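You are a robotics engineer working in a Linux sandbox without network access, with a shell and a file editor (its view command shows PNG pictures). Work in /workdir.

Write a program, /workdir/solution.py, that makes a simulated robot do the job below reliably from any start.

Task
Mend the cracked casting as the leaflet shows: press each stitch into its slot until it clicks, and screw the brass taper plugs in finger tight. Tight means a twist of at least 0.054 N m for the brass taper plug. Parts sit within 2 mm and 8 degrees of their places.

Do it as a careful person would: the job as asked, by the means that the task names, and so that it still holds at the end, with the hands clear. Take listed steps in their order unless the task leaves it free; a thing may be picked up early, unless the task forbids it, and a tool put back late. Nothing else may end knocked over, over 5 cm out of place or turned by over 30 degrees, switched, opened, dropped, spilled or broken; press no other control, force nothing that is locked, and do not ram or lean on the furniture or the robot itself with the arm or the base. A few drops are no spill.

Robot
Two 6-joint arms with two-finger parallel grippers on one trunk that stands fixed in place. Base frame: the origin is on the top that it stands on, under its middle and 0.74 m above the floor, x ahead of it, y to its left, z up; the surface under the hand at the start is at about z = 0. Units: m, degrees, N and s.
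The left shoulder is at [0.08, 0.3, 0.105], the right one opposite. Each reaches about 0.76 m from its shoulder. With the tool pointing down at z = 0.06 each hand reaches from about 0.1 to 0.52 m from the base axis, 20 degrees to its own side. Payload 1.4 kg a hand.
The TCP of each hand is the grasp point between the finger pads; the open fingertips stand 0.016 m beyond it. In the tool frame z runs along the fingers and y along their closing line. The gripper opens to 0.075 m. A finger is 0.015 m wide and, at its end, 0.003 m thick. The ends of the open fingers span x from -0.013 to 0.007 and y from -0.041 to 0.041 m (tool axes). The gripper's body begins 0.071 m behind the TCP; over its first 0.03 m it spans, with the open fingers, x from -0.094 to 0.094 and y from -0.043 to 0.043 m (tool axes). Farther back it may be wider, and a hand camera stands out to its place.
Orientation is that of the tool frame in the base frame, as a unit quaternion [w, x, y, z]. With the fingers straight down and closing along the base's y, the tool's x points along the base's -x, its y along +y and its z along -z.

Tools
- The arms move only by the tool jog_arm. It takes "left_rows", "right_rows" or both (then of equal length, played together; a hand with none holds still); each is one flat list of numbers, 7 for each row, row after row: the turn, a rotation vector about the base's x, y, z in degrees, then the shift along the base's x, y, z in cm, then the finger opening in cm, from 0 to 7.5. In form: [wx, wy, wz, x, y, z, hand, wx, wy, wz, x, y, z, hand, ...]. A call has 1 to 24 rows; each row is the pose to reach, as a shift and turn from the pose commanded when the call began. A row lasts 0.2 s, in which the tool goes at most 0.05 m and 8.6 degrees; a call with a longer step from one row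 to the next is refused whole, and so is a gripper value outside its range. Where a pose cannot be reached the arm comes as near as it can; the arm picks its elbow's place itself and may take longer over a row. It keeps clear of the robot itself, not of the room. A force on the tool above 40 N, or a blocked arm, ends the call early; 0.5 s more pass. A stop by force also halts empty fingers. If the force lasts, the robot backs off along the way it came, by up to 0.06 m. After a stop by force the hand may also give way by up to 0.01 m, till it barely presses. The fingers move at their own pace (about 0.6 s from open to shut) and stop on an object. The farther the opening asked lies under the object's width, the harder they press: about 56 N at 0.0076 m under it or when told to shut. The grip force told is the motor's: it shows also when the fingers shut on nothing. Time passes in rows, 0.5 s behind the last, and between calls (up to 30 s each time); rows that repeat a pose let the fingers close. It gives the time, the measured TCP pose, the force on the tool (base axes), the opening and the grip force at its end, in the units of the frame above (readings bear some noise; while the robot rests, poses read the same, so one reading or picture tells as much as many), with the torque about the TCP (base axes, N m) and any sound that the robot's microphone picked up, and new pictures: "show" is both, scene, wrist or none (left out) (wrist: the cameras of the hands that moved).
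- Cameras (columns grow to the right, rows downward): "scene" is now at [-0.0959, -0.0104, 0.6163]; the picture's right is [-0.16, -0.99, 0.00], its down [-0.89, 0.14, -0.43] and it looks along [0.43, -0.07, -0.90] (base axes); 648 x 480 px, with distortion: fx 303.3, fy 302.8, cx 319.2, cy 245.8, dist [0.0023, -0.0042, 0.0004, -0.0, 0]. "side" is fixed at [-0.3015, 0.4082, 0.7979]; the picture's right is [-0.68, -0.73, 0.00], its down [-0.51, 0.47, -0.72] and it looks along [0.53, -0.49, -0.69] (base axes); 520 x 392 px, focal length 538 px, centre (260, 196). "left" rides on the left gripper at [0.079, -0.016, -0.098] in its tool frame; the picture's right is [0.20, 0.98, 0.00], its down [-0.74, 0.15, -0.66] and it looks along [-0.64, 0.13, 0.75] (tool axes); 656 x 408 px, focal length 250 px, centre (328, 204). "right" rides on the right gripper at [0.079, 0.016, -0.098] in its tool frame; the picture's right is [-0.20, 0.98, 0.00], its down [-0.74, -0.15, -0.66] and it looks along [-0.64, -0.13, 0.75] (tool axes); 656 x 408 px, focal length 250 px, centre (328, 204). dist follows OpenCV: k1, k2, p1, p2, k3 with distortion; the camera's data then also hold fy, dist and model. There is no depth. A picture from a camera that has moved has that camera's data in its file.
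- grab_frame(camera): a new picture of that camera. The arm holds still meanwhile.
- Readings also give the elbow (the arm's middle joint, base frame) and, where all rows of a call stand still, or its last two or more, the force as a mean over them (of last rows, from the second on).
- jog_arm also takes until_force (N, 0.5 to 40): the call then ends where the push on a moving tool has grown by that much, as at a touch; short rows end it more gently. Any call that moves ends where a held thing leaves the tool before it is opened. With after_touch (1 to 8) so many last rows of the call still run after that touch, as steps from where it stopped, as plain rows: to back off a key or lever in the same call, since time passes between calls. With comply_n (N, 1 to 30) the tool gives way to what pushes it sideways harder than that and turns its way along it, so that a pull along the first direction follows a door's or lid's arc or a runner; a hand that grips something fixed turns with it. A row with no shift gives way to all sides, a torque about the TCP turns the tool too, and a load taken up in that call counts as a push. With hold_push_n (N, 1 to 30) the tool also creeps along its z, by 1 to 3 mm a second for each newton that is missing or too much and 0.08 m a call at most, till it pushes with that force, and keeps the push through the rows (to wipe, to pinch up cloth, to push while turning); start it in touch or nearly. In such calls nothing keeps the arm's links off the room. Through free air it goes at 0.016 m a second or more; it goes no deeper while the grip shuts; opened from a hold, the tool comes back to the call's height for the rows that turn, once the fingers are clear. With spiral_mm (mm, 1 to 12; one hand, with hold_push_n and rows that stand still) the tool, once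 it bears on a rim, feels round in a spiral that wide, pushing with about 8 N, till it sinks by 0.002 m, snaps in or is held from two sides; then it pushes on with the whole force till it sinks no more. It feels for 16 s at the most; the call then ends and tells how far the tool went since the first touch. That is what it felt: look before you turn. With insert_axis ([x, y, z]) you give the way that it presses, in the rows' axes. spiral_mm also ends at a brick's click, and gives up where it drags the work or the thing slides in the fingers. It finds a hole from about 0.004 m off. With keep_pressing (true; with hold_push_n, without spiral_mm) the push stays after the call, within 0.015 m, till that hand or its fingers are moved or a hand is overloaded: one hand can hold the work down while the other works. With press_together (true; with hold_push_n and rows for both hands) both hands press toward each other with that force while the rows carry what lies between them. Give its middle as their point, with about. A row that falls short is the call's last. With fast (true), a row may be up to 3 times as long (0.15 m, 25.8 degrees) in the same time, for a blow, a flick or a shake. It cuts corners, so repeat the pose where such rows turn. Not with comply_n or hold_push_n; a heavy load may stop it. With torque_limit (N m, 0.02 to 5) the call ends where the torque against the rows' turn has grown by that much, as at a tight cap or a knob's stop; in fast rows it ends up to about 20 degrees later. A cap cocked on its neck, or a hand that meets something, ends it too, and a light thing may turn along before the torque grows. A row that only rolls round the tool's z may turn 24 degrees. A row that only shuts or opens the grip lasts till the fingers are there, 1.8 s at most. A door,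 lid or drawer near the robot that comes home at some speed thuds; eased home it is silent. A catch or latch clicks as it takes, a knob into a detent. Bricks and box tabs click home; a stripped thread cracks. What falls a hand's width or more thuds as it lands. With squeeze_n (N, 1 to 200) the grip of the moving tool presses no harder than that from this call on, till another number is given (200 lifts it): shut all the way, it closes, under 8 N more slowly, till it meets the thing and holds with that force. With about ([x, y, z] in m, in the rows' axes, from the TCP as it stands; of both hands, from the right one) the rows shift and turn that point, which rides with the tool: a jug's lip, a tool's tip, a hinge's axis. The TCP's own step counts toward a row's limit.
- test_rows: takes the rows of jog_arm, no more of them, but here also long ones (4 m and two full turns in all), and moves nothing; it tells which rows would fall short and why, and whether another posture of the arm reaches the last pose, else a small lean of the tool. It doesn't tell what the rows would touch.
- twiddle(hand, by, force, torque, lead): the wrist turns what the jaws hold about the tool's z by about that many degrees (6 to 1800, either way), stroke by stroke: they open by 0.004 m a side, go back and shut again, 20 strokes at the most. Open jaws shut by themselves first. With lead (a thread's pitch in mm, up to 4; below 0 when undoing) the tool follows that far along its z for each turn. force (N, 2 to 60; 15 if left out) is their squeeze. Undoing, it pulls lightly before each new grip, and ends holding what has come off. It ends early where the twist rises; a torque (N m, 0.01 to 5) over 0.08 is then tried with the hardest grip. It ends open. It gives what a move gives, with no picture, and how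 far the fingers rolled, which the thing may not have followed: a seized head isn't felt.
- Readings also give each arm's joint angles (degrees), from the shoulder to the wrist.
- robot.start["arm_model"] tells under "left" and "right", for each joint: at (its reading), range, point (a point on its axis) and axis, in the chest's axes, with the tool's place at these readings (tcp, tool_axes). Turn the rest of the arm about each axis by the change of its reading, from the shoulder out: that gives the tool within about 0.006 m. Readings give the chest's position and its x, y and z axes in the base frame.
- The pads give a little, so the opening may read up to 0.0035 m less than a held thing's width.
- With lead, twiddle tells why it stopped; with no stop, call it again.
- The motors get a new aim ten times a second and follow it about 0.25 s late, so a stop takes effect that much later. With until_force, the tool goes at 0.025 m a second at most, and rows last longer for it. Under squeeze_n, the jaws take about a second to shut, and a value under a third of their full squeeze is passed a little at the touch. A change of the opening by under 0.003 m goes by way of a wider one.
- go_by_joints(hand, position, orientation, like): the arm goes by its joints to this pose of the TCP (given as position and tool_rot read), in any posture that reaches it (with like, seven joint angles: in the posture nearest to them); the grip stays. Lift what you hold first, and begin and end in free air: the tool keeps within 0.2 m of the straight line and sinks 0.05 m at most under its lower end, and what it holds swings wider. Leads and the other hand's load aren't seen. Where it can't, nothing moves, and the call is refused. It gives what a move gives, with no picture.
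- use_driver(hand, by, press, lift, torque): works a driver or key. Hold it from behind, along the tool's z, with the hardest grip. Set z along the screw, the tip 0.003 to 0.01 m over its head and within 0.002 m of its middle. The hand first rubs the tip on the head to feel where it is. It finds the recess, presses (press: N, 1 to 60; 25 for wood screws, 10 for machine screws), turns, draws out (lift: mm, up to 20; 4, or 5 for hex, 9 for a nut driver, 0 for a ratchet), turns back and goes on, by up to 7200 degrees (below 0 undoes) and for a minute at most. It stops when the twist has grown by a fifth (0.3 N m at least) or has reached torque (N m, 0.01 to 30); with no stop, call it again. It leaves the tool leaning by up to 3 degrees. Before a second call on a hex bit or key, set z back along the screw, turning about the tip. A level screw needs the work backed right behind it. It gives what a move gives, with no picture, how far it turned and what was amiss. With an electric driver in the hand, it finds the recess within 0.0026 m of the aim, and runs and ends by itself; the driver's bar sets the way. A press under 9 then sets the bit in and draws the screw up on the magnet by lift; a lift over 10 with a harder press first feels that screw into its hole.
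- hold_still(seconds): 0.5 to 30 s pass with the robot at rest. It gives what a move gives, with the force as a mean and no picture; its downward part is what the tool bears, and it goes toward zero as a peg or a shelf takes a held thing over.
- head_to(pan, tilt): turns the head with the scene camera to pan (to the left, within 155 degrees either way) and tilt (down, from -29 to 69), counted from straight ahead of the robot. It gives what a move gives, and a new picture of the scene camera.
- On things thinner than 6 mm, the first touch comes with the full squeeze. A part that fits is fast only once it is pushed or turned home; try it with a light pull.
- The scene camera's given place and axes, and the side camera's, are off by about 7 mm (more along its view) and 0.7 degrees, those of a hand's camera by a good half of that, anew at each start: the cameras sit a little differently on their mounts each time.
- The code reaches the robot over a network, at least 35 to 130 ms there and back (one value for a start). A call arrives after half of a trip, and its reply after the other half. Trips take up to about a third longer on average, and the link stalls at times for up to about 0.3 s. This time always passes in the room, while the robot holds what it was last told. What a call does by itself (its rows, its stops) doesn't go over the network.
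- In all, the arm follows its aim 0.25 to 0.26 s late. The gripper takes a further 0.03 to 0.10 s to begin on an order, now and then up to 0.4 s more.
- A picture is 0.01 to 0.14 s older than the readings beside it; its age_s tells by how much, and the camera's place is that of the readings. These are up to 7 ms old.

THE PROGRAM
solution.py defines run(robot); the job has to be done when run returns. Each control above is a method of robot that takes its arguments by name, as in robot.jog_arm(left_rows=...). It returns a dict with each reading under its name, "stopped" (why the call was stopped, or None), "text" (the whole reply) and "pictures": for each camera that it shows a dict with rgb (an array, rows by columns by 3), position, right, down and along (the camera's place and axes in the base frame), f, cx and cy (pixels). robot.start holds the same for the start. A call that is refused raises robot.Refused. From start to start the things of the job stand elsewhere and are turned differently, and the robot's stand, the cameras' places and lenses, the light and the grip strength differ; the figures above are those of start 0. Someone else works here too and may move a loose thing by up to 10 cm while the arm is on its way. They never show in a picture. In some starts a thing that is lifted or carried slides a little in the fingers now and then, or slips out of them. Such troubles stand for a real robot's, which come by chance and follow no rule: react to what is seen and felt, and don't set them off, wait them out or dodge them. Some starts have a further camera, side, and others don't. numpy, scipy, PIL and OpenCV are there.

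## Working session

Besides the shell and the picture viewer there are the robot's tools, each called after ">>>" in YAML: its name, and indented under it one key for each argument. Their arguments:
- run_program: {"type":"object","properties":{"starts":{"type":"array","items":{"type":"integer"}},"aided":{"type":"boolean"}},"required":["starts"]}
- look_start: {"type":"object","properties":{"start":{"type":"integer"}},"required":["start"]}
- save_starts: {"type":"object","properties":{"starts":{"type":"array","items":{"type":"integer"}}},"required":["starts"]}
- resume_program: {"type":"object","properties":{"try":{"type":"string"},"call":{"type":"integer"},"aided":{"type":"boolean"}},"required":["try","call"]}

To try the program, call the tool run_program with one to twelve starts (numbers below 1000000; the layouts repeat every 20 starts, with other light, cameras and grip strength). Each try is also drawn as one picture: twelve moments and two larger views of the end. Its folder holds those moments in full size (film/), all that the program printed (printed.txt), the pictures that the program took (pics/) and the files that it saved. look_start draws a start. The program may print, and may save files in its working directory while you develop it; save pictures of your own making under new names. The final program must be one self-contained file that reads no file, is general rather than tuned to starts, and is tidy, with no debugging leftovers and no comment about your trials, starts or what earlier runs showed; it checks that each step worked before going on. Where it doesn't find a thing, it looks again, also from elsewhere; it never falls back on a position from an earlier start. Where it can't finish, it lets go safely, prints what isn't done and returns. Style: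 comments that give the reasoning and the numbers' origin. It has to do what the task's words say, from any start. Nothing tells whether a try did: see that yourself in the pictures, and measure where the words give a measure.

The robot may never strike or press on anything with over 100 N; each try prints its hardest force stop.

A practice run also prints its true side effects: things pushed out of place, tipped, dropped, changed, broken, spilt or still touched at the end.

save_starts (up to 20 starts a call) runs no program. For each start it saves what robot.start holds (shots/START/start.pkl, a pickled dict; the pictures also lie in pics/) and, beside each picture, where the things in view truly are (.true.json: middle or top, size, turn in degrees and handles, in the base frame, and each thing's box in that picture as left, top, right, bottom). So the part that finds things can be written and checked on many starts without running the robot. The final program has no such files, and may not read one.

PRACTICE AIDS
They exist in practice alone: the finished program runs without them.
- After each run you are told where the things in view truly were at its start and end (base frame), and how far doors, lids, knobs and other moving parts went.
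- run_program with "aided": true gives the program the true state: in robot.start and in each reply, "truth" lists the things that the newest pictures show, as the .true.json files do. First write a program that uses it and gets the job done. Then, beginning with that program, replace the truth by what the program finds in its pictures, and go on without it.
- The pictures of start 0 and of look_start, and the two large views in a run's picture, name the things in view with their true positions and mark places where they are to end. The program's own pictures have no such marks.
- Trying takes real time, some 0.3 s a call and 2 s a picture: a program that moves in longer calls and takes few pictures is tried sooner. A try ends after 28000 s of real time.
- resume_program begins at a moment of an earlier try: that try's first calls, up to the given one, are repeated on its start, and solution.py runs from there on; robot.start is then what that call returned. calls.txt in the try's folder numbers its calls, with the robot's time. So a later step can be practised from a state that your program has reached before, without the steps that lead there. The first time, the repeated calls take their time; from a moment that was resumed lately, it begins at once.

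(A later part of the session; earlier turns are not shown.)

```bash
cd /workdir && cat src/h_scene.py src/i_find.py
```

```text
# ---------------------------------------------------------------- finding the big things

# The leaflet is an A3 sheet that leans back on a stand. Its three dark pictures (mm, from the
# middle of its lower edge: to the left and up the sheet) tell where it is.
LEAFLET_LEAN = 27 * DEG
LEAFLET_PRINT = Solid("dark", [np.insert(np.array(quad), 0, 0, 1) @ rot_y(LEAFLET_LEAN).T * MM for quad in (
    [(-52, 104), (-189, 104), (-189, 26), (-52, 26)], [(102, 55), (86, 116), (-41, 84), (-25, 22)],
    [(204, 192), (194, 232), (111, 210), (122, 170)])], rim=10 * MM)
BLOCK_HEIGHT, TESTER_SIZE = 22 * MM, np.array([0.11, 0.24, 0.11])


def search_mouths(view, casting, span, heights, sigma):
    """The casting's pose from its empty slots and holes, when it is known only roughly."""
    shape = mouths(PLACES)
    tries = sorted((slide(view, shape, nudged(casting, np.r_[0, 0, z * MM, 0, 0, yaw * DEG]), span)
                    for yaw in range(-9, 10, 3) for z in heights), key=lambda found: -found[0])
    fits = [fit_pose([(view, shape)], casting, sigma, (8, 6, 4, 3, 2, 2), frame) for _, frame in tries[:4]]
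    return max(fits, key=lambda fit: fit.matched)


def find_casting(view):
    """Try each green patch within the arms' reach; only the casting has the pattern of mouths."""
    fits = []
    for pixels in blobs(view, "green", 12, 400):
        points = view.on_plane(pixels, CASTING_TOP)
        middle = np.percentile(points, [2, 98], 0).mean(0)
        if 0.1 < middle[0] < 0.6 and abs(middle[1]) < 0.6:
            fits.append(search_mouths(view, pose(middle), 14, [0], spread((20, 20, 0.1), (0.1, 0.1, 5))))
    best = max(fits, key=lambda fit: fit.matched, default=None)
    return best.frame if best and best.matched > 0.5 * len(mouths(PLACES).points) else None


def find_leaflet(view, casting):
    """Boxes for the sheet and for the stand behind it, which lies beyond the casting."""
    tries = [slide(view, LEAFLET_PRINT, pose(casting[:3, 3] * [1, 1, 0] + [0.18, y, 0], rot_z(yaw * DEG)), 40)
             for y in (-0.1, 0, 0.1) for yaw in (-14, -7, 0, 7, 14)]
    score, frame = max((slide(view, LEAFLET_PRINT, frame, 8) for _, frame in tries), key=lambda found: found[0])
    if score < 0.5:
        return None
    frame = fit_pose([(view, LEAFLET_PRINT)], frame, spread((20, 20, 0.1), (0.1, 0.1, 5)), (6, 4, 3, 2)).frame
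    return [box_between(frame @ pose(rotation=rot_y(LEAFLET_LEAN)), [-6 * MM, -0.215, 0], [0.08, 0.215, 0.3]),
            box_between(frame, [-6 * MM, -0.215, 0], [0.2, 0.215, 0.012])]


def find_tester(view):
    """Boxes for the teal tester of the other job and for the chart that stands behind it.

    Seen from above, only its lower edges lie where they seem to lie on the table; all the rest
    seems farther away. So its near corner is the nearest that any of its pixels seems, less a
    margin for the very foot, which lies in shadow.
    """
    mask = cv2.morphologyEx((view.paint("teal") > 0.5).astype(np.uint8), cv2.MORPH_OPEN, np.ones((2, 2)))
    _, labels, stats, _ = cv2.connectedComponentsWithStats(mask)
    boxes = []
    for label in np.flatnonzero(stats[1:, cv2.CC_STAT_AREA] > 800) + 1:
        points = view.on_plane(np.argwhere(labels == label)[:, ::-1], 0)
        right = points[:, 1].min()
        corner = pose([points[points[:, 1] < right + 0.1, 0].min(), right, 0])
        if 0.15 < corner[0, 3] < 0.7 and 0 < right < 0.5:
            boxes += [box_between(corner, [-25 * MM, -15 * MM, 0], TESTER_SIZE + 5 * MM),
                      box_between(corner, [TESTER_SIZE[0], -0.05, 0], [0.3, 0.4, 0.35])]
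    return boxes


CELL = 2 * MM
MAP_X, MAP_Y = np.arange(0.05, 0.6, CELL), np.arange(-0.75, 0.45, CELL)


def top_view(views, paint, heights):
    """A map of the share of views in which each spot has a colour at all these heights, and of their number."""
    spots = grid(MAP_X, MAP_Y, [0]).reshape(len(MAP_X), len(MAP_Y), 3)
    votes, seen = np.zeros(spots.shape[:2]), np.zeros(spots.shape[:2])
    for view in views:
        pixels = [view.project(spots + Z_AXIS * z) for z in heights]
        clear = np.where(view.hidden > 0, 0, 1).astype("f")
        clear[[0, -1]], clear[:, [0, -1]] = 0, 0
        weight = np.min([sample(clear, at) for at in pixels], 0) * (np.abs(view.depth(spots) - 0.23) < 0.19)
        votes += weight * np.min([sample(paint(view), at) for at in pixels], 0)
        seen += weight
    return votes / (seen + 0.01), seen


def find_blocks(views):
    """The wooden blocks: a spot is under one if it shows wood both at its foot and at its top."""
    wood = top_view(views, lambda view: view.paint("wood"), (2 * MM, BLOCK_HEIGHT - 2 * MM))[0]
    mask = cv2.morphologyEx(cv2.blur(wood, (3, 3)), cv2.MORPH_CLOSE, np.ones((3, 3))) > 0.3
    mask = cv2.morphologyEx(mask.astype(np.uint8), cv2.MORPH_OPEN, np.ones((7, 7)))
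    blocks = []
    for contour in cv2.findContours(mask, cv2.RETR_EXTERNAL, cv2.CHAIN_APPROX_SIMPLE)[0]:
        (column, row), (wide, deep), angle = cv2.minAreaRect(contour)
        if wide * deep * CELL ** 2 > 0.05 ** 2:
            frame = pose([MAP_X[0] + row * CELL, MAP_Y[0] + column * CELL, BLOCK_HEIGHT / 2], rot_z(-angle * DEG))
            blocks.append(Box(frame, np.array([(deep + 1) * CELL, (wide + 1) * CELL, BLOCK_HEIGHT]) / 2))
    return blocks


def find_bare_spots(views):
    """Spots on the table, 20 mm apart, with nothing dark or coloured within 30 mm."""
    things, seen = top_view(views, lambda view: np.maximum(view.paint("black"), ramp(view.saturation, 0.25, 0.1)), [3 * MM])
    free = cv2.distanceTransform(((things < 0.5) & (seen > 0.5)).astype(np.uint8), cv2.DIST_L2, 3) * CELL
    spots = grid(MAP_X[::10], MAP_Y[::10], [0])[free[::10, ::10].ravel() > 30 * MM]
    return spots[(spots[:, 0] > 0.14) & (np.abs(spots[:, 1]) < 0.6)]


# ---------------------------------------------------------------- finding the parts

# The heights at which a part's lowest point may rest over a block (in a drilled hole, in a groove,
# on top) and over the casting (in a hole or slot, on top).
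RESTS_ON_BLOCK, RESTS_ON_CASTING = np.array([11, 16, 21]) * MM, np.array([13, 18, 24]) * MM
FOUND = 0.45  # the least score of a part; things that merely look alike stay below 0.4


def upright(frame):
    return frame[2, 2] > cos(25 * DEG)


def support(bench, point):
    """The top of the casting or block under a point, or of the table."""
    under = [box for box in bench.low() if distances(np.r_[point[:2], 10 * MM][None], [box])[0] < 0]
    return max((2 * box.half[2] for box in under), default=0.0)


def shapes_of(bench, kind, frame):
    """An upright stitch is known by its discs; any other also by its bare steel."""
    if kind == "plug":
        sunk = support(bench, frame[:3, 3]) - frame[2, 3] if upright(frame) else 0.0
        return [part_shape(kind, sunk=sunk)]
    return [part_shape(kind)] + [steel_shape(kind)] * (not upright(frame))


def stances(kind, colour, along, toward):
    """The ways in which a part may lie to make a patch of this colour that is longest `along`."""
    turns = along + np.array([-14, 0, 14]) * DEG
    if kind == "plug":
        return [rot_z(0), rot_z(30 * DEG)] + [rot_z(turn + flip) @ rot_x(np.pi / 2)
                                              for turn in turns for flip in (-np.pi / 2, np.pi / 2)]
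    if colour == "steel":
        return [rot_z(turn) @ rot_x(roll) for turn in turns for roll in (-np.pi / 2, np.pi / 2, np.pi)]
    return ([rot_z(along) @ rot_x(roll) for roll in (0, -np.pi / 2, np.pi / 2)]
            + [rot_z(toward + turn * DEG) @ rot_y(np.pi / 2) for turn in (-50, -25, 0, 25, 50)])


def guesses(bench, view, colour, kinds):
    """For each patch of a colour in a view, the few poses of parts that explain it best."""
    kinds = [kind for kind in kinds if COLOUR[kind] == colour or colour == "steel" and kind != "plug"]
    if not kinds:
        return
    for pixels in blobs(view, colour, {"steel": 0, "brass": 2, "yellow": 5}.get(colour, 9), 150 if colour == "steel" else 25):
        flat, centre = view.on_plane(pixels, 10 * MM), pixels.mean(0)
        middle = flat.mean(0)
        spreads, axes = np.linalg.eigh(np.cov(flat[:, :2].T))
        if (norm(middle - view.camera[:3, 3]) > 0.45 or not 0.03 < middle[0] < 0.62 or middle[1] < -0.76
                or spreads[1] > (35 * MM) ** 2 or spreads[0] > (11 * MM) ** 2):
            continue
        top = max(support(bench, view.on_plane(centre, z * MM)) for z in (25, 35, 45))
        rests = [0.0, *(() if top == 0 else RESTS_ON_CASTING if top > BLOCK_HEIGHT else RESTS_ON_BLOCK)]
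        found = []
        for kind, rest in product(kinds, rests):
            shape = steel_shape(kind) if colour == "steel" else part_shape(kind)
            for rotation in stances(kind, colour, heading(axes[:, 1]), heading(view.camera[:3, 3] - middle)):
                frame = pose(rotation=rotation)
                frame = raised(frame, rest - corners(part_box(kind, frame))[:, 2].min())
                seen = carry(frame, np.concatenate(shape.bodies)).mean(0)
                frame = shifted(frame, view.on_plane(centre, seen[2]) - seen)
                under = support(bench, part_box(kind, frame).frame[:3, 3])
                if (rest > 0) == (under > 0) and (rest > under - 3 * MM or upright(frame)):
                    found.append((*slide(view, shape, frame, 4), kind, shape))
        found.sort(key=lambda guess: -guess[0])
        for score, frame, kind, shape in found[:4]:
            if score > max(0.35, found[0][0] - 0.15):
                yield Part(kind, fit_pose([(view, shape)], frame, lying_sigma(frame, 4, 0.3, 12, 0.3), (3, 2)).frame)


def lying_sigma(frame, shift, height, turn, tilt):
    """How well a resting part's pose is known: it may slide and turn about the vertical, but hardly more."""
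    return spread((shift, shift, height), tilt + turn * frame[2, :3] ** 2)


def ribbed(view, kind, frame):
    """From 0 to 1: how plainly the side that faces the camera is striped once for each lobe."""
    along = (np.arange(8 * LOBES[kind]) / 8 + (1 / 8 - LOBES[kind]) / 2) * PITCH
    side = np.sign((view.camera[:3, 3] - frame[:3, 3]) @ frame[:3, 1]) * 4 * MM
    points = grid(along, [side], np.array([5, 8.5, 12]) * MM).reshape(-1, 3, 3)
    level = sample(view.value, view.project(carry(frame, points))).mean(1)
    wave = abs(((level - level.mean()) * np.exp(2j * np.pi * along / PITCH)).mean()) * np.sqrt(2)
    return ramp(wave / (level.std() + 0.02), 0.35, 0.3)


def sights_of(bench, part, views, span):
    """Each view that should show a part, with the shape it shows and how well it does."""
    middle, sights = part.middle(), []
    for view, shape in product(views, shapes_of(bench, part.kind, part.frame)):
        way = view.camera[:3, 3] - middle
        if norm(way) > 0.45 or view.depth(middle) < 0.05 or not shape.faces(view, part.frame):
            continue
        points = carry(part.frame, np.concatenate(shape.bodies)[::5])
        lines = points + np.linspace(0.03, 0.3, 10)[:, None, None] * way
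        unblocked = (distances(lines.reshape(-1, 3), bench.low()) > 0).reshape(10, -1).all(0)
        if (view.shows(view.project(points)) & unblocked).mean() > 0.7:
            score, frame = slide(view, shape, part.frame, span)
            if shape.colour == "steel":
                score *= ribbed(view, part.kind, frame)
            sights.append((score, view, shape))
    return sights


def agreement(sights):
    """The mean score without the worst quarter, for the shape that fits worse; few views are doubted."""
    means = []
    for colour in {shape.colour for _, _, shape in sights}:
        scores = np.sort([score for score, _, shape in sights if shape.colour == colour])
        means.append(scores[len(scores) // 4:].mean())
    views = len({id(view) for _, view, _ in sights})
    return min(means, default=0.0) * views / (views + 0.25)


def overlap(part, other):
    return min(distances(a.middle()[None], [b.box()])[0] for a, b in ((part, other), (other, part))) < 4 * MM


def find_parts(bench, views):
    """The loose parts on which the views agree, best first; each hides its pixels from those after it."""
    parts = []

    def lacking(kind):
        return KIT[kind] > sum(part.kind == kind for part in parts + bench.placed())

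    views = [view.behind([corners(part.box()) for part in bench.placed()]) for view in views]
    for least, colours in ((0.65, [*COLOUR.values()]), (FOUND, [*COLOUR.values(), "steel"])):
        kinds = [kind for kind in KIT if lacking(kind)]
        found = [part for view, colour in product(views, colours) for part in guesses(bench, view, colour, kinds)]
        for part in found:
            part.score = agreement(sights_of(bench, part, views, 3))
        for part in sorted(found, key=lambda part: -part.score):
            if part.score < least or not lacking(part.kind) or any(overlap(part, other) for other in parts):
                continue
            sights = sights_of(bench, part, views, 3)
            if agreement(sights) > least:
                good = [(view, shape) for score, view, shape in sights if score > 0.5 * part.score]
                part.frame = fit_pose(good, part.frame, resting_sigma(bench, part, 5, 0.15), (4, 3, 2)).frame
                parts.append(part)
                views = [view.behind([corners(part.box())]) for view in views]
    return parts


def resting_sigma(bench, part, shift, height):
    """A plug that stands in a hole may lean; all else lies flat."""
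    in_hole = part.kind == "plug" and support(bench, part.frame[:3, 3]) > part.frame[2, 3] + 1 * MM
    return lying_sigma(part.frame, shift, height, 12, 8 if in_hole else 0.6)
```

```bash
cd /workdir && cat src/j_plan.py src/k_cell.py
```

```text
# ---------------------------------------------------------------- choosing grasps and moves

PAD = np.array([0.5 * MM, 0, FINGERTIP - 5 * MM])  # the spot of the pads that is laid on a part
TIP_CORNERS = grid([FINGER[0, 1], FINGER_FRONT], [0], [FINGERTIP])
ENTERED = 5.5 * MM  # a stitch is let go this deep in its slot, while the fingertips still clear the casting
PITCHES = np.array([0, 15, -15, 30, -30, -35, 40, 48, -45]) * DEG

# The tool's pose and the closing axis are in the part's frame; `low` grasps reach down to the table.
Grasp = namedtuple("Grasp", "tool closing width low cost")
Move = namedtuple("Move", "hand grasp opening target final")

# How far each finger stays off the part and off everything else: first with room to spare, then barely.
Ease = namedtuple("Ease", "slack margin")
ROOMY, TIGHT = Ease(8 * MM, 5 * MM), Ease(4.5 * MM, 1.5 * MM)


def up_axis(frame):
    """Which of a part's own axes points most nearly up."""
    axis = np.argmax(np.abs(frame[2, :3]))
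    return np.eye(3)[axis] * np.sign(frame[2, axis])


def holds(kind, frame):
    """Where a part can be pinched: closing axis, width, spot, least height of the fingertips, cost."""
    if kind == "plug" and upright(frame):
        return [(rot_z(turn * DEG)[:, 1], HEAD_FLATS, Z_AXIS * 31 * MM, 20 * MM, 0) for turn in (0, 60, 120)]
    if kind == "plug":
        return [(np.cross(up_axis(frame), Z_AXIS), 14 * MM, Z_AXIS * 27 * MM, 1.5 * MM, 0)]
    # Over a neck the pads bear on two lobes, so that the stitch lines up with them.
    lobes = lobe_centres(kind, 13.5 * MM)
    floor = 8.3 * MM if upright(frame) else 1.5 * MM
    return ([(Y_AXIS, 2 * STITCH_RADIUS, neck, floor, abs(neck[0]) / (10 * MM)) for neck in (lobes[1:] + lobes[:-1]) / 2]
            + [(X_AXIS, np.ptp(lobes[:, 0]) + 2 * STITCH_RADIUS, Z_AXIS * 12 * MM, 1.5 * MM, 3 + LOBES[kind] ** 2 / 8),
               (Z_AXIS, STITCH_HEIGHT, Z_AXIS * STITCH_HEIGHT / 2, 1.5 * MM, 2)])


def grasps(kind, frame):
    """All grasps of a resting part with the fingers closing level, the plainest first."""
    up, found = up_axis(frame), []
    bottom = (corners(part_box(kind, np.eye(4))) @ up).min() + (kind == "plug" and not upright(frame)) * 0.5 * MM
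    for (axis, width, spot, floor, cost), sign, pitch in product(holds(kind, frame), (1, -1), PITCHES):
        if abs(axis @ up) < 0.5:
            rotation = np.array([np.cross(up, sign * axis), sign * axis, -up]).T @ rot_y(-pitch)
            tool = pose(spot - rotation @ PAD, rotation)
            height = (carry(tool, TIP_CORNERS) @ up).min() - bottom
            tool = shifted(tool, up * max(0, floor - height))
            found.append(Grasp(tool, axis, width, max(height, floor) < 3 * MM, cost + abs(pitch) / (10 * DEG)))
    return sorted(found, key=lambda grasp: grasp.cost)


def place_frame(bench, index, foot):
    """The frame of a part in its place, with its foot at this height."""
    return bench.casting @ pose(PLACES[index][1] + Z_AXIS * (foot - CASTING_TOP))


def plug_grasp(hole, yaw):
    """The tool's pose when it holds the head of a plug that stands at `hole`."""
    rotation = pointing_down(yaw)
    return pose(hole[:3, 3] + Z_AXIS * 31 * MM - rotation @ PAD, rotation)


class Planner:
    """Finds the next move that brings a part towards its place: there at once, or to a better spot first."""

    def __init__(self, bench, hands, part, index):
        self.bench, self.hands, self.kind, self.index = bench, hands, part.kind, index
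        self.boxes, self.known = bench.boxes(without=part), {}
        self.spots = self.free_spots(part)

    def remember(self, key, compute):
            self.known[key] = compute()

    def free_spots(self, part):
        """Bare spots of the table, roomy ones and those on the way to the casting first."""
        spots = self.bench.bare + Z_AXIS * 5 * MM
        room = distances(spots, self.boxes)
        way = norm(spots - self.bench.casting[:3, 3], axis=1) + norm(spots - part.middle(), axis=1)
        order = np.argsort(0.12 * way - np.minimum(room, 60 * MM))
        return self.bench.bare[[k for k in order if room[k] > 25 * MM]]

    def fits(self, hand, tool, opening, margin):
        """Whether the hand can come straight down to a pose without touching anything."""
        path = [hand.model.readings_for(raised(tool, z)) for z in (0, HOVER / 2, HOVER)]
        return (all(room_to_limits(joints) > 2 * DEG for joints in path)
                and all(self.bench.room(hand, joints, opening, self.boxes) > margin for joints in path)
                and hand.may_stand(tool))

    def can_pick(self, hand, frame, grasp, ease):
        tool = frame @ grasp.tool
        tried = any(name == hand.name and (np.abs(offset(tool, failed)) < spread(6, 10)).all()
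                    for name, failed in self.bench.failed)
        return not tried and self.fits(hand, tool, opening_for(grasp, ease), ease.margin)

    def stroke(self, hand):
        """The yaw at which the longest free clockwise stroke about the plug's hole begins, and its length."""
        holes = [place_frame(self.bench, self.index, foot) for foot in (SEATED_FOOT, CASTING_TOP)]
        out = heading(holes[0][:3, 3] - arm_base(hand.side))
        free = {turn: all(self.fits(hand, plug_grasp(hole, out + turn * DEG), 22 * MM, 4 * MM) for hole in holes)
                for turn in range(-105, 106, 15)}
        for length, middle in product((180, 120, 60), (0, 15, -15, 30, -30, 45, -45, 60, -60, 75, -75)):
            if all(free.get(turn) for turn in range(middle - length // 2, middle + length // 2 + 1, 15)):
                return out + (middle + length / 2) * DEG, length * DEG
        return None

    def target(self, hand, grasp):
        """Where a part so held stands on its place in the casting, if the hand can bring it there."""
        frame = place_frame(self.bench, self.index, CASTING_TOP)
        if self.kind == "plug":
            stroke = self.remember(hand.name, lambda: self.stroke(hand))
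            if stroke and grasp.cost == 0:
                return pose(frame[:3, 3], pointing_down(stroke[0]) @ grasp.tool[:3, :3].T)
        elif grasp.closing[1]:
            options = [frame @ pose(rotation=rot_z(turn)) for turn in (0, np.pi)]
            options = [frame for frame in options if self.fits(hand, raised(frame, -ENTERED) @ grasp.tool, 19 * MM, 2 * MM)]
            return max(options, key=lambda frame: room_to_limits(hand.readings_for(frame @ grasp.tool)), default=None)
        return None

    def direct(self, frame, ease):
        if frame[2, 2] > cos(6 * DEG):
            for grasp, hand in product(grasps(self.kind, frame), self.hands):
                target = self.remember((hand.name, grasp.tool.tobytes()), lambda: self.target(hand, grasp))
                if target is not None and self.can_pick(hand, frame, grasp, ease):
                    return Move(hand, grasp, opening_for(grasp, ease), target, True)
        return None

    def settings(self, up, grasp, to_upright):
        """The turns about the closing axis after which a held part can be set down, with the lean it then has.

        A stitch rights itself from a lean of up to 30 degrees, a plug from hardly any.
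        """
        side = np.cross(up, grasp.closing)
        for new_up, lean in product((up, side, -side), (0,) if self.kind == "plug" else (0, 10, -10)):
            if new_up[2] > 0.9 or not to_upright and new_up[2] > -0.9 and (new_up is up or self.kind == "short"):
                rest = np.array([np.cross(grasp.closing, new_up), grasp.closing, new_up])
                leaning = on_table(self.kind, rot_y(lean * DEG) @ rest)
                fingers, body = (carry(leaning @ grasp.tool, points)[:, 2].min() for points in hand_points(0))
                if fingers > 1.2 * MM and body > 4 * MM:
                    yield on_table(self.kind, rest), leaning

    def set_down(self, hand, grasp, opening, settings, good, count):
        """The first spot and yaw at which the hand can set the part down so that it rests in a good pose."""
        reach = norm(self.spots[:, :2] - arm_base(hand.side)[:2], axis=1)
        spots = self.spots[(reach > 0.17) & (reach < 0.4)]
        for (rest, leaning), spot, yaw in product(settings, spread_out(spots, count), range(0, 360, 30)):
            frame = pose(spot, rot_z(yaw * DEG))
            room = distances(corners(part_box(self.kind, frame @ rest)), self.boxes).min()
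            if room > 15 * MM and self.fits(hand, frame @ leaning @ grasp.tool, opening, 6 * MM) and good(frame @ rest):
                return frame @ leaning
        return None

    def relay(self, frame, ease, depth):
        """A move to the table after which `depth` more are enough; with 0, any that leaves the part upright."""
        def good(rest):
            key = depth, (rest.round(4) + 0.0).tobytes()
            return depth == 0 or self.remember(
                key, lambda: self.direct(rest, ROOMY) if depth == 1 else self.relay(rest, ROOMY, 1))

        tried = 0
        for grasp, hand in product(grasps(self.kind, frame), self.hands):
            settings = list(self.settings(up_axis(frame), grasp, depth == 1))
            if settings and tried < 12 and self.can_pick(hand, frame, grasp, ease):
                opening, tried = opening_for(grasp, ease), tried + 1
                target = self.set_down(hand, grasp, opening, settings, good, 4 if depth == 2 else 12)
                if target is not None:
                    return Move(hand, grasp, opening, target, False)
        return None

    def next_move(self, frame):
        return (self.direct(frame, ROOMY) or self.direct(frame, TIGHT)
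                or self.relay(frame, ROOMY, 1) or self.relay(frame, TIGHT, 1)
                or self.relay(frame, ROOMY, 2) or self.relay(frame, TIGHT, 2))


def opening_for(grasp, ease):
    return min(grasp.width + 2 * ease.slack, WIDE_OPEN)


def on_table(kind, rotation):
    """A part so turned, with its middle over the origin and its lowest corner on the table."""
    box = corners(part_box(kind, pose(rotation=rotation)))
    return pose(-np.r_[box.mean(0)[:2], box[:, 2].min()], rotation)


def spread_out(spots, count):
    """The first few spots that are at least 40 mm apart."""
    kept = []
    for spot in spots:
        if len(kept) < count and all(norm(spot - other) > 40 * MM for other in kept):
            kept.append(spot)
    return kept


# ---------------------------------------------------------------- getting about and looking around

CRUISE = 62 * MM  # above a plug that stands on a block or on the casting
Held = namedtuple("Held", "part frame closing")  # the part's pose in the tool frame; its axis between the pads


class Cell:
    """Both arms and what they know of the bench. One arm works while the other is parked."""

    def __init__(self, robot):
        self.robot, self.bench = robot, Bench()
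        self.hands, self.working = [Hand(robot, "right"), Hand(robot, "left")], None

    def load(self, hand, joints):
        """Points on what the hand carries."""
        if hand.held is None:
            return np.zeros((0, 3))
        return corners(part_box(hand.held.part.kind, hand.model.tool(joints) @ hand.held.frame))

    def lowest(self, hand, joints):
        points = carry(hand.model.tool(joints), np.concatenate(hand_points(hand.gap)))
        return np.r_[points, self.load(hand, joints)][:, 2].min()

    def lifted(self, hand, joints, height):
        """Leaning the upper arm back lifts the hand, and never leaves the arm's reach."""
        while self.lowest(hand, joints) < height and joints[1] > -70 * DEG:
            joints = joints - np.eye(6)[1] * 1.5 * DEG
        return joints

    def route(self, hand, goal):
        """Up, across and down, at the least height that clears all; if need be by way of a roomy posture."""
        start = solve_joints(hand.aim, hand.side)
        tall = self.bench.tall + [part.box() for part in self.bench.loose() if part.middle()[2] > 22 * MM
                                  and not (hand.held and hand.held.part is part)]

        def room(joints):
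            return self.bench.room(hand, joints, hand.gap, tall)

        margin = min(12 * MM, room(start) - 2 * MM, room(goal) - 2 * MM)
        roomy = np.r_[(start[0] + goal[0]) / 2, PARKED[1:]]
        for middle, height in product(([], [roomy]), CRUISE + np.array([0, 20, 45, 75, 110]) * MM):
            corners_ = [self.lifted(hand, joints, height) for joints in [start, *middle, goal]]
            across = [step for a, b in zip(corners_, corners_[1:]) for step in in_steps(a, b, 3 * DEG)]
            path = in_steps(start, corners_[0], 3 * DEG) + across + in_steps(corners_[-1], goal, 3 * DEG)
            if (all(self.lowest(hand, joints) > CRUISE - 4 * MM for joints in across)
                    and all(room(joints) > margin for joints in path) and hand.may_pass(path)):
                return corners_ + [goal]
        raise Trouble("no free way")

    def park(self):
        if self.working:
            self.working.anchor()
            self.working.follow(self.route(self.working, PARKED))
            self.working = None

    def travel(self, hand, tool):
        if self.working is not hand:
            self.park()
            self.working = hand
        hand.anchor()
        hand.follow(self.route(hand, hand.readings_for(tool)))

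    def find_big_things(self):
        """Get the arms out of the way, and find the casting and the tall things with the head's camera."""
        for hand in self.hands:
            hand.follow([hand.joints - np.eye(6)[1] * 10 * DEG, PARKED])
        casting = leaflet = None
        for pan, tilt in ((-15, 58), (0, 52), (-30, 52), (15, 62)):
            view = self.head_view(pan, tilt)
            casting = find_casting(view)
            leaflet = casting is not None and find_leaflet(view, casting)
            if leaflet:
                break
        if not leaflet:
            raise Trouble("the casting and its leaflet were not found")
        self.bench = Bench(casting, leaflet + find_tester(self.head_view(20, 58)))

    def head_view(self, pan, tilt):
        picture = self.robot.head_to(pan=pan, tilt=tilt)["pictures"]["scene"]
        return View(picture, camera_pose(picture))

    def sight_casting(self, hand, view):
        """Correct the arm's model, and with it the view's camera, by where the casting appears."""
        bench, tool = self.bench, hand.where()
        placed = bench.placed()
        bodies = [corners(part.box()) for part in bench.parts if part.kind == "plug"
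                  and not (hand.held and hand.held.part is part)]
        clear = hand.past_finger(view, hand.side).behind(bodies + [self.load(hand, hand.joints)])
        shift, turn = hand.model.uncertainty()
        if not placed and (shift > 4 * MM or turn > 1.2 * DEG):
            fit = search_mouths(clear, bench.casting, 60, range(-20, 21, 10), spread(30, 5))
        else:
            empty = [place for k, place in enumerate(PLACES) if k not in [part.place for part in placed]]
            shapes = [mouths(empty)] if empty else []
            shapes += [part_shape(part.kind, PLACES[part.place][1] - Z_AXIS * SLOT_DEPTH)
                       for part in placed if part.kind != "plug"]
            fit = fit_pose([(clear, shape) for shape in shapes], bench.casting, spread(10, 3), (8, 5, 3, 2, 2))
        seen = fit.matched > max(40, 0.5 * fit.in_sight)
        if seen:
            hand.model.learn(inv(tool) @ fit.frame, bench.casting, fit.weight)
            view.camera = hand.where() @ hand.mount
        note("casting", hand.name, fit.matched, fit.in_sight, offset(hand.where(), tool) / spread(1, 1))  # DEV
        return seen

    def vantage(self, hand, tool):
        """Whether a pose is good for looking from: well within reach, and far from everything."""
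        if not hand.reaches(tool, 4 * DEG):
            return False
        joints = hand.readings_for(tool)
        room = self.bench.room(hand, joints, hand.gap, self.bench.tall)
        return room > 15 * MM + hand.model.uncertainty()[0] and hand.may_stand(tool)

    def calibrate(self, hand):
        """Learn an arm's errors by looking at the casting with the wrist turned in many ways."""
        centre, base = self.bench.casting[:3, 3], arm_base(hand.side)
        sightings, camera_known = 0, False
        for turn, pitch, roll, aside in ((0, 0, 0, 0), (40, -10, 8, 0.06), (90, 10, 0, 0.07), (-45, 0, -8, -0.05),
                                         (-100, 15, 0, -0.04), (-20, 15, 6, 0.05), (20, -15, -6, -0.05)):
            rotation = pointing_down(heading(centre - base) + turn * DEG, pitch * DEG, roll * DEG)
            across = np.cross(Z_AXIS, centre - base) / norm(centre - base) * aside
            tools = (pose((centre + (base - centre) * share + across) * [1, 1, 0] + Z_AXIS * 0.105, rotation)
                     for share in np.arange(0, 0.7, 0.05))
            tool = next((tool for tool in tools if self.vantage(hand, tool)), None)
            if tool is None or not in_sight(tool @ hand.mount, centre[None], 0.5)[0]:
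                continue
            self.travel(hand, tool)
            camera_known = camera_known or hand.find_own_camera()
            hand.grip(10 * MM)
            sightings += camera_known and self.sight_casting(hand, hand.look())
        if sightings < 2:
            raise Trouble(f"the {hand.name} hand's camera did not find the casting")

    def lookouts(self, spots):
        """Poses to look from, and for each which spots it shows from which of six directions."""
        options = []
        for hand, azimuth, radius, turn in product(self.hands, range(-75, 91, 15), (0.22, 0.3, 0.38), range(-105, 106, 35)):
            out = -hand.side * azimuth * DEG
            place = arm_base(hand.side) + rot_z(out)[:, 0] * radius
            tool = pose([*place[:2], 0.1], pointing_down(out + turn * DEG, -10 * DEG))
            if 0.15 < place[0] and place[1] < 0.3 and hand.reaches(tool, 4 * DEG):
                camera = tool @ hand.mount
                direction = np.round(heading((camera[:3, 3] - spots).T) / (60 * DEG)) % 6
                shown = in_sight(camera, spots, 0.34) & ~behind_fingers(carry(inv(tool), spots), hand.mount)
                options.append((hand, tool, shown[:, None] & (direction[:, None] == np.arange(6))))
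        return options

    def look_around(self, near=None):
        """Yield views of the bench, each time the one that shows most of what has been seen least."""
        spots = grid(np.arange(0.06, 0.56, 0.03), np.arange(-0.75, 0.42, 0.03), [0])
        likely = (np.abs(spots[:, 0] - 0.29) < 0.2) & (np.abs(spots[:, 1] + 0.18) < 0.5)
        wanted = np.ones((len(spots), 6)) * (0.05 + likely)[:, None]
        if near is not None:
            wanted *= (1 + 200 * np.exp(-(norm(spots - near, axis=1) / 0.12) ** 2))[:, None]
        options = self.lookouts(spots)

        def worth(option):
            hand, tool, shown = option
            way = np.abs(hand.readings_for(tool) - hand.joints).max() if hand is self.working else 600 * DEG
            return (wanted * shown).sum() / (1 + way / (400 * DEG))

        while options:
            hand, tool, shown = options.pop(int(np.argmax([worth(option) for option in options])))
            if self.vantage(hand, tool):
                self.travel(hand, tool)
                view = hand.look()
                self.sight_casting(hand, view)
                wanted[shown.any(1)] *= 0.45
                wanted[shown] *= 0.2
                yield hand.past_finger(view, hand.side).behind([corners(box) for box in self.bench.tall])


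def in_sight(camera, points, farthest):
    """Which points a hand's camera has well within its picture (656 x 408 px at 250 px focal length)."""
    local = carry(inv(camera), points)
    return (np.abs(local[:, :2]) < local[:, 2:] * [1.15, 0.72]).all(1) & (norm(local, axis=1) < farthest)


def behind_fingers(points, mount):
    """Which points, in the tool frame, the nearly shut fingers hide: a wedge behind their front face."""
    eye = mount[:3, 3]
    front = eye + (points - eye) * (eye[0] - FINGER_FRONT) / np.maximum(eye[0] - points[:, :1], 1e-6)
    return (front[:, 2] < FINGERTIP + 3 * MM) & (np.abs(front[:, 1]) < 12 * MM + 0.3 * (FINGERTIP - front[:, 2]))
```

```bash
cd /workdir && cat x_dev.py build.py t25.py e10.py dev.py tr.py mont.py; ls
```

```text
# ---- dev
import pickle,os,time
np.set_printoptions(precision=1,suppress=True,linewidth=200)
NOTES=[]
def note(*a):
    s=' '.join(('%.1f'%x if isinstance(x,(float,np.floating)) else str(x)) for x in a)
    with open('notes.txt','a') as f: f.write('%5.0f %s\n'%(CLOCK[0],s))
CLOCK=[0];TRUTH={}
_take=Hand.take
def take(self,reply):
    CLOCK[0]=reply['time_s']
    if reply.get('truth'): TRUTH['now']=reply['truth']
    if reply.get('stopped') or reply.get('heard'): note('   reply',reply.get('stopped'),reply.get('heard'))
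    return _take(self,reply)
Hand.take=take
def vec(T): return np.r_[T[:3,3]/MM,rotvec(T[:3,:3]@DOWN)/DEG]
def pv(T): return np.r_[T[:3,3]/MM,rotvec(T[:3,:3])/DEG]
PICS=[]
_pic=Hand.picture
def picture(self):
    p=_pic(self);PICS.append(dict(pic={k:v for k,v in p.items()},tool=self.where(),mount=self.mount,gap=self.gap,side=self.side,truth=self.reply.get('truth'),t=CLOCK[0]));return p
Hand.picture=picture
def plain(o):
    if isinstance(o,Box): return ('Box',o.frame,o.half)
    if isinstance(o,(list,tuple)): return [plain(x) for x in o]
    return o
import sys,glob
def build(extra=(),out='solution.py',final=False):
    s=''.join(open(f).read().rstrip('\n')+'\n\n\n' for f in sorted(glob.glob('/workdir/src/*.py')))
    if final: s=''.join(l for l in s.splitlines(True) if not l.rstrip().endswith('# DEV'))
    s+=''.join(open(f).read() for f in extra)
    open('/workdir/'+out,'w').write(s.rstrip('\n')+'\n')
if __name__=='__main__':
    build((),'lib.py');open('/workdir/lib.py','a').write('\ndef note(*a): pass\n')
    build(sys.argv[1:],final=len(sys.argv)==1)
from lib import *
import lib,time,sys,pickle
from tr import truth
np.set_printoptions(precision=0,suppress=True,linewidth=170)
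KIND={'long stitch':'long','medium stitch':'medium','short stitch':'short','brass taper plug':'plug'}
class R:
    start=pickle.load(open('shots/0/start.pkl','rb'))
def refused(self,path):
    out=set();b=arm_base(self.side)
    for k,q in enumerate(path):
        P=carry(links(q,self.side)[0],BODY_POINTS)
        if distance_to_rod(P,0*Z_AXIS,Z_AXIS)<0.033 or distance_to_rod(P,b*[1,1,0],b)<0.062: out.add(k)
    return out
Hand.refused=refused
def frame_of(t,k,flip=1):
    a=t['yaw']*DEG;c=np.array(t['centre'])
    if t['tilt']<45: Rm=rot_z(a+(30 if k=='plug' else 90)*DEG)
    elif k=='plug': Rm=rot_z(a+np.pi/2*flip)@rot_x(np.pi/2)
    elif c[2]<0.01: Rm=rot_z(a+np.pi/2)@rot_x(np.pi/2*flip)
    else: Rm=rot_z(a)@rot_y(np.pi/2*flip)
    F=on_table(k,Rm);return shifted(F,np.r_[c[:2],t['foot_top_z'][0]])
def bench_of(i,run=None):
    T=truth(i)
    if run:
        from t20 import views_of
        S,V,B,T=views_of(run);B.blocks=find_blocks(V);B.bare=find_bare_spots(V);B.parts=find_parts(B,V);return B
def tell(m,frame):
    T=frame@m.grasp.tool;T2=m.target@m.grasp.tool;p=lambda T:np.arcsin(-T[2,0])/DEG
    return '%s%s%d%s'%(m.hand.name[0],'xyz'[np.argmax(abs(m.grasp.closing))],p(T),'t' if m.opening-m.grasp.width<0.01 else '')+('' if m.final else '>%d@%d,%d'%(p(T2),*m.target[:2,3]/MM))
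def play(B,hands):
    for idx,(kind,_) in enumerate(PLACES):
        part=B.loose(kind)[0];L=[];t=time.time()
        for n in range(4):
            m=Planner(B,hands,part,idx).next_move(part.frame)
            if m is None: L.append('NONE%s'%(part.middle()/MM));break
            L.append(tell(m,part.frame))
            if m.final: break
            u=up_axis(m.target);F=m.target;part.frame=shifted(on_table(kind,rot(np.cross(F[:3,:3]@u,Z_AXIS))@F[:3,:3]),part_box(kind,F).frame[:3,3]*[1,1,0])
        part.place=idx;part.frame=place_frame(B,idx,0.016 if kind!='plug' else 0.0135)
        print(kind[0]+':'+' '.join(L)+('(%.0fs)'%(time.time()-t) if time.time()-t>3 else ''),end=' | ')
    print()
if __name__=='__main__':
  for r in ['018_start10']+['019_start%d'%i for i in (20,22,23,24,34)]:
    B=bench_of(0,r);print(r,len(B.bare),end=' ');play(B,[Hand(R,'right'),Hand(R,'left')])
def run(robot):
    c=Cell(robot);c.find_big_things()
    for h in c.hands: c.calibrate(h)
    out=[]
    for k,v in zip(range(20),c.look_around()):
        d=dict(PICS[-1]);d['tool']=c.working.where();out.append(d);note('view',c.working.name,vec(d['tool']))
    c.park()
    pickle.dump(dict(views=out,casting=c.bench.casting,tall=plain(c.bench.tall),hands=[dict(mount=h.mount,**h.model.__dict__) for h in c.hands]),open('survey.pkl','wb'))
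from kin import *
def cam_pose(c): return pose(c['position'],np.array([c['right'],c['down'],c['along']]).T)
def Kof(c): return np.array([[c['f'],0,c['cx']],[0,c.get('fy',c['f']),c['cy']],[0,0,1.]])
def rect(c,T,z,x0,x1,y0,y1,res):
    # rows: x descending, cols: y descending
    Ti=np.linalg.inv(T);A=np.array([[0,-res,x1],[-res,0,y1],[0,0,z],[0,0,1.]])
    H=Kof(c)@Ti[:3]@A
    return cv2.warpPerspective(c['rgb'],H,(int((y1-y0)/res),int((x1-x0)/res)),flags=cv2.INTER_CUBIC|cv2.WARP_INVERSE_MAP)
def show(ims,cols,name='v/a.png'):
    ims=list(ims)
    h=max(i.shape[0] for i in ims);w=max(i.shape[1] for i in ims)
    ims=[cv2.copyMakeBorder(i if i.ndim==3 else cv2.cvtColor(i,cv2.COLOR_GRAY2RGB),0,h-i.shape[0]+2,0,w-i.shape[1]+2,0) for i in ims]
    while len(ims)%cols: ims.append(ims[0]*0)
    cv2.imwrite(name,np.vstack([np.hstack(ims[i:i+cols]) for i in range(0,len(ims),cols)])[:,:,::-1])
from scipy.optimize import least_squares
def nominal_mount(side):
    # mean over starts
    a=np.array([-0.6424,0.1330*side,0.7547]);r=np.array([0.2030*side,0.9792,0]);a/=np.linalg.norm(a);r-=a*(a@r);r/=np.linalg.norm(r)
    return pose([0.0790,-0.016*side,-0.0983],np.array([r,np.cross(a,r),a]).T)
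F=249.6;CC=np.array([328,204.])
def proj(T,P,f=F,c=CC):
    Q=(P-T[:3,3])@T[:3,:3]
    return Q[...,:2]/Q[...,2:]*f+c
def bump(T,d): return pose(T[:3,3]+d[:3],rv(d[3:6])@T[:3,:3])
def sample(img,p):
    p=np.asarray(p,np.float32)
    return cv2.remap(img,p[...,0],p[...,1],cv2.INTER_CUBIC,borderMode=cv2.BORDER_REPLICATE)
def edges(g,p,n,w):
    s=np.arange(-w-1.5,w+1.6,0.5)
    v=sample(g,p[:,None]+s[None,:,None]*n[:,None])
    d=v[:,4:]-v[:,:-4];s=s[2:-2]
    i=np.argmax(d[:,1:-1]*(1-0.3*np.abs(s[1:-1])/w),1)+1;k=np.arange(len(p))
    a,b,c=d[k,i-1],d[k,i],d[k,i+1]
    o=s[i]+0.25*np.clip((a-c)/np.minimum(a-2*b+c,-1e-6),-1.5,1.5)
    return o,b,v[k,np.maximum(i-1,0)],v[k,np.minimum(i+5,v.shape[1]-1)]
LIN=np.where(np.arange(256)/255<0.04045,np.arange(256)/255/12.92,((np.arange(256)/255+0.055)/1.055)**2.4).astype('f')
def lum(rgb): return LIN[rgb]@np.array([.3,.59,.11],'f')*255
import json
def pic(path):
    c=json.load(open(path.replace('.png','.json')));c['rgb']=cv2.imread(path)[:,:,::-1].copy();return c
import json,glob
def truth(i):
    T={}
    for f in glob.glob(f'/workdir/shots/{i}/pics/*.true.json'):
        for t in json.load(open(f))['things']: T[(t['name'],tuple(t['centre']))]=t
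    return list(T.values())
if __name__=='__main__':
  for i in range(20):
    L=truth(i);P=[t for t in L if 'stitch' in t['name'] or 'brass' in t['name']]
    print(i,len(P),' '.join('%s(%d,%d%s)'%(t['name'][0],t['centre'][0]*1e3,t['centre'][1]*1e3,'' if t['tilt']==0 and t['foot_top_z'][0]<0.001 else ' z%d t%d y%d'%(t['centre'][2]*1e3,t['tilt'],t['yaw'])) for t in sorted(P,key=lambda t:t['name'])),'|',' '.join('%s(%d,%d,%d)'%(t['name'][:3],t['centre'][0]*1e3,t['centre'][1]*1e3,t['yaw']) for t in L if t['name'].split()[-1] in('block','leaflet','tester')))
import sys,cv2,numpy as np,os
# usage: mont.py out cols scale [rot] files...
out,cols,sc=sys.argv[1],int(sys.argv[2]),float(sys.argv[3]); fs=sys.argv[4:]
rot=False;crop=None
if fs[0]=='rot': rot=True;fs=fs[1:]
if fs[0].startswith('crop='): crop=[int(x) for x in fs[0][5:].split(',')];fs=fs[1:]
ims=[]
for f in fs:
    im=cv2.imread(f)
    if crop: im=im[crop[1]:crop[3],crop[0]:crop[2]]
    if rot: im=im[::-1,::-1]
    im=cv2.resize(im,None,fx=sc,fy=sc,interpolation=cv2.INTER_CUBIC if sc>1 else cv2.INTER_AREA)
    cv2.putText(im,os.path.basename(f)[:-4],(3,14),0,0.5,(255,0,255),1); ims.append(im)
h=max(i.shape[0] for i in ims);w=max(i.shape[1] for i in ims)
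ims=[cv2.copyMakeBorder(i,0,h-i.shape[0],0,w-i.shape[1],0) for i in ims]
while len(ims)%cols: ims.append(ims[0]*0)
cv2.imwrite(out,np.vstack([np.hstack(ims[i:i+cols]) for i in range(0,len(ims),cols)]))
build.py
cal.pkl
cal2.pkl
cast.py
dev.py
e1.py
e10.py
e11.py
e2.py
e3.py
e4.py
e5.py
e6.py
e7.py
e8.py
e9.py
ed.py
fingers.pkl
kin.py
lib.py
mont.py
pics
runs
shots
solution.py
src
start0
t1.py
t10.py
t11.py
t12.py
t13.py
t14.py
t15.py
t16.py
t17.py
t18.py
t19.py
t2.py
t20.py
t21.py
t22.py
t23.py
t24.py
t25.py
t3.py
t4.py
t5.py
t6.py
t7.py
t8.py
t9.py
tr.py
v
x_common.py
x_dev.py
```

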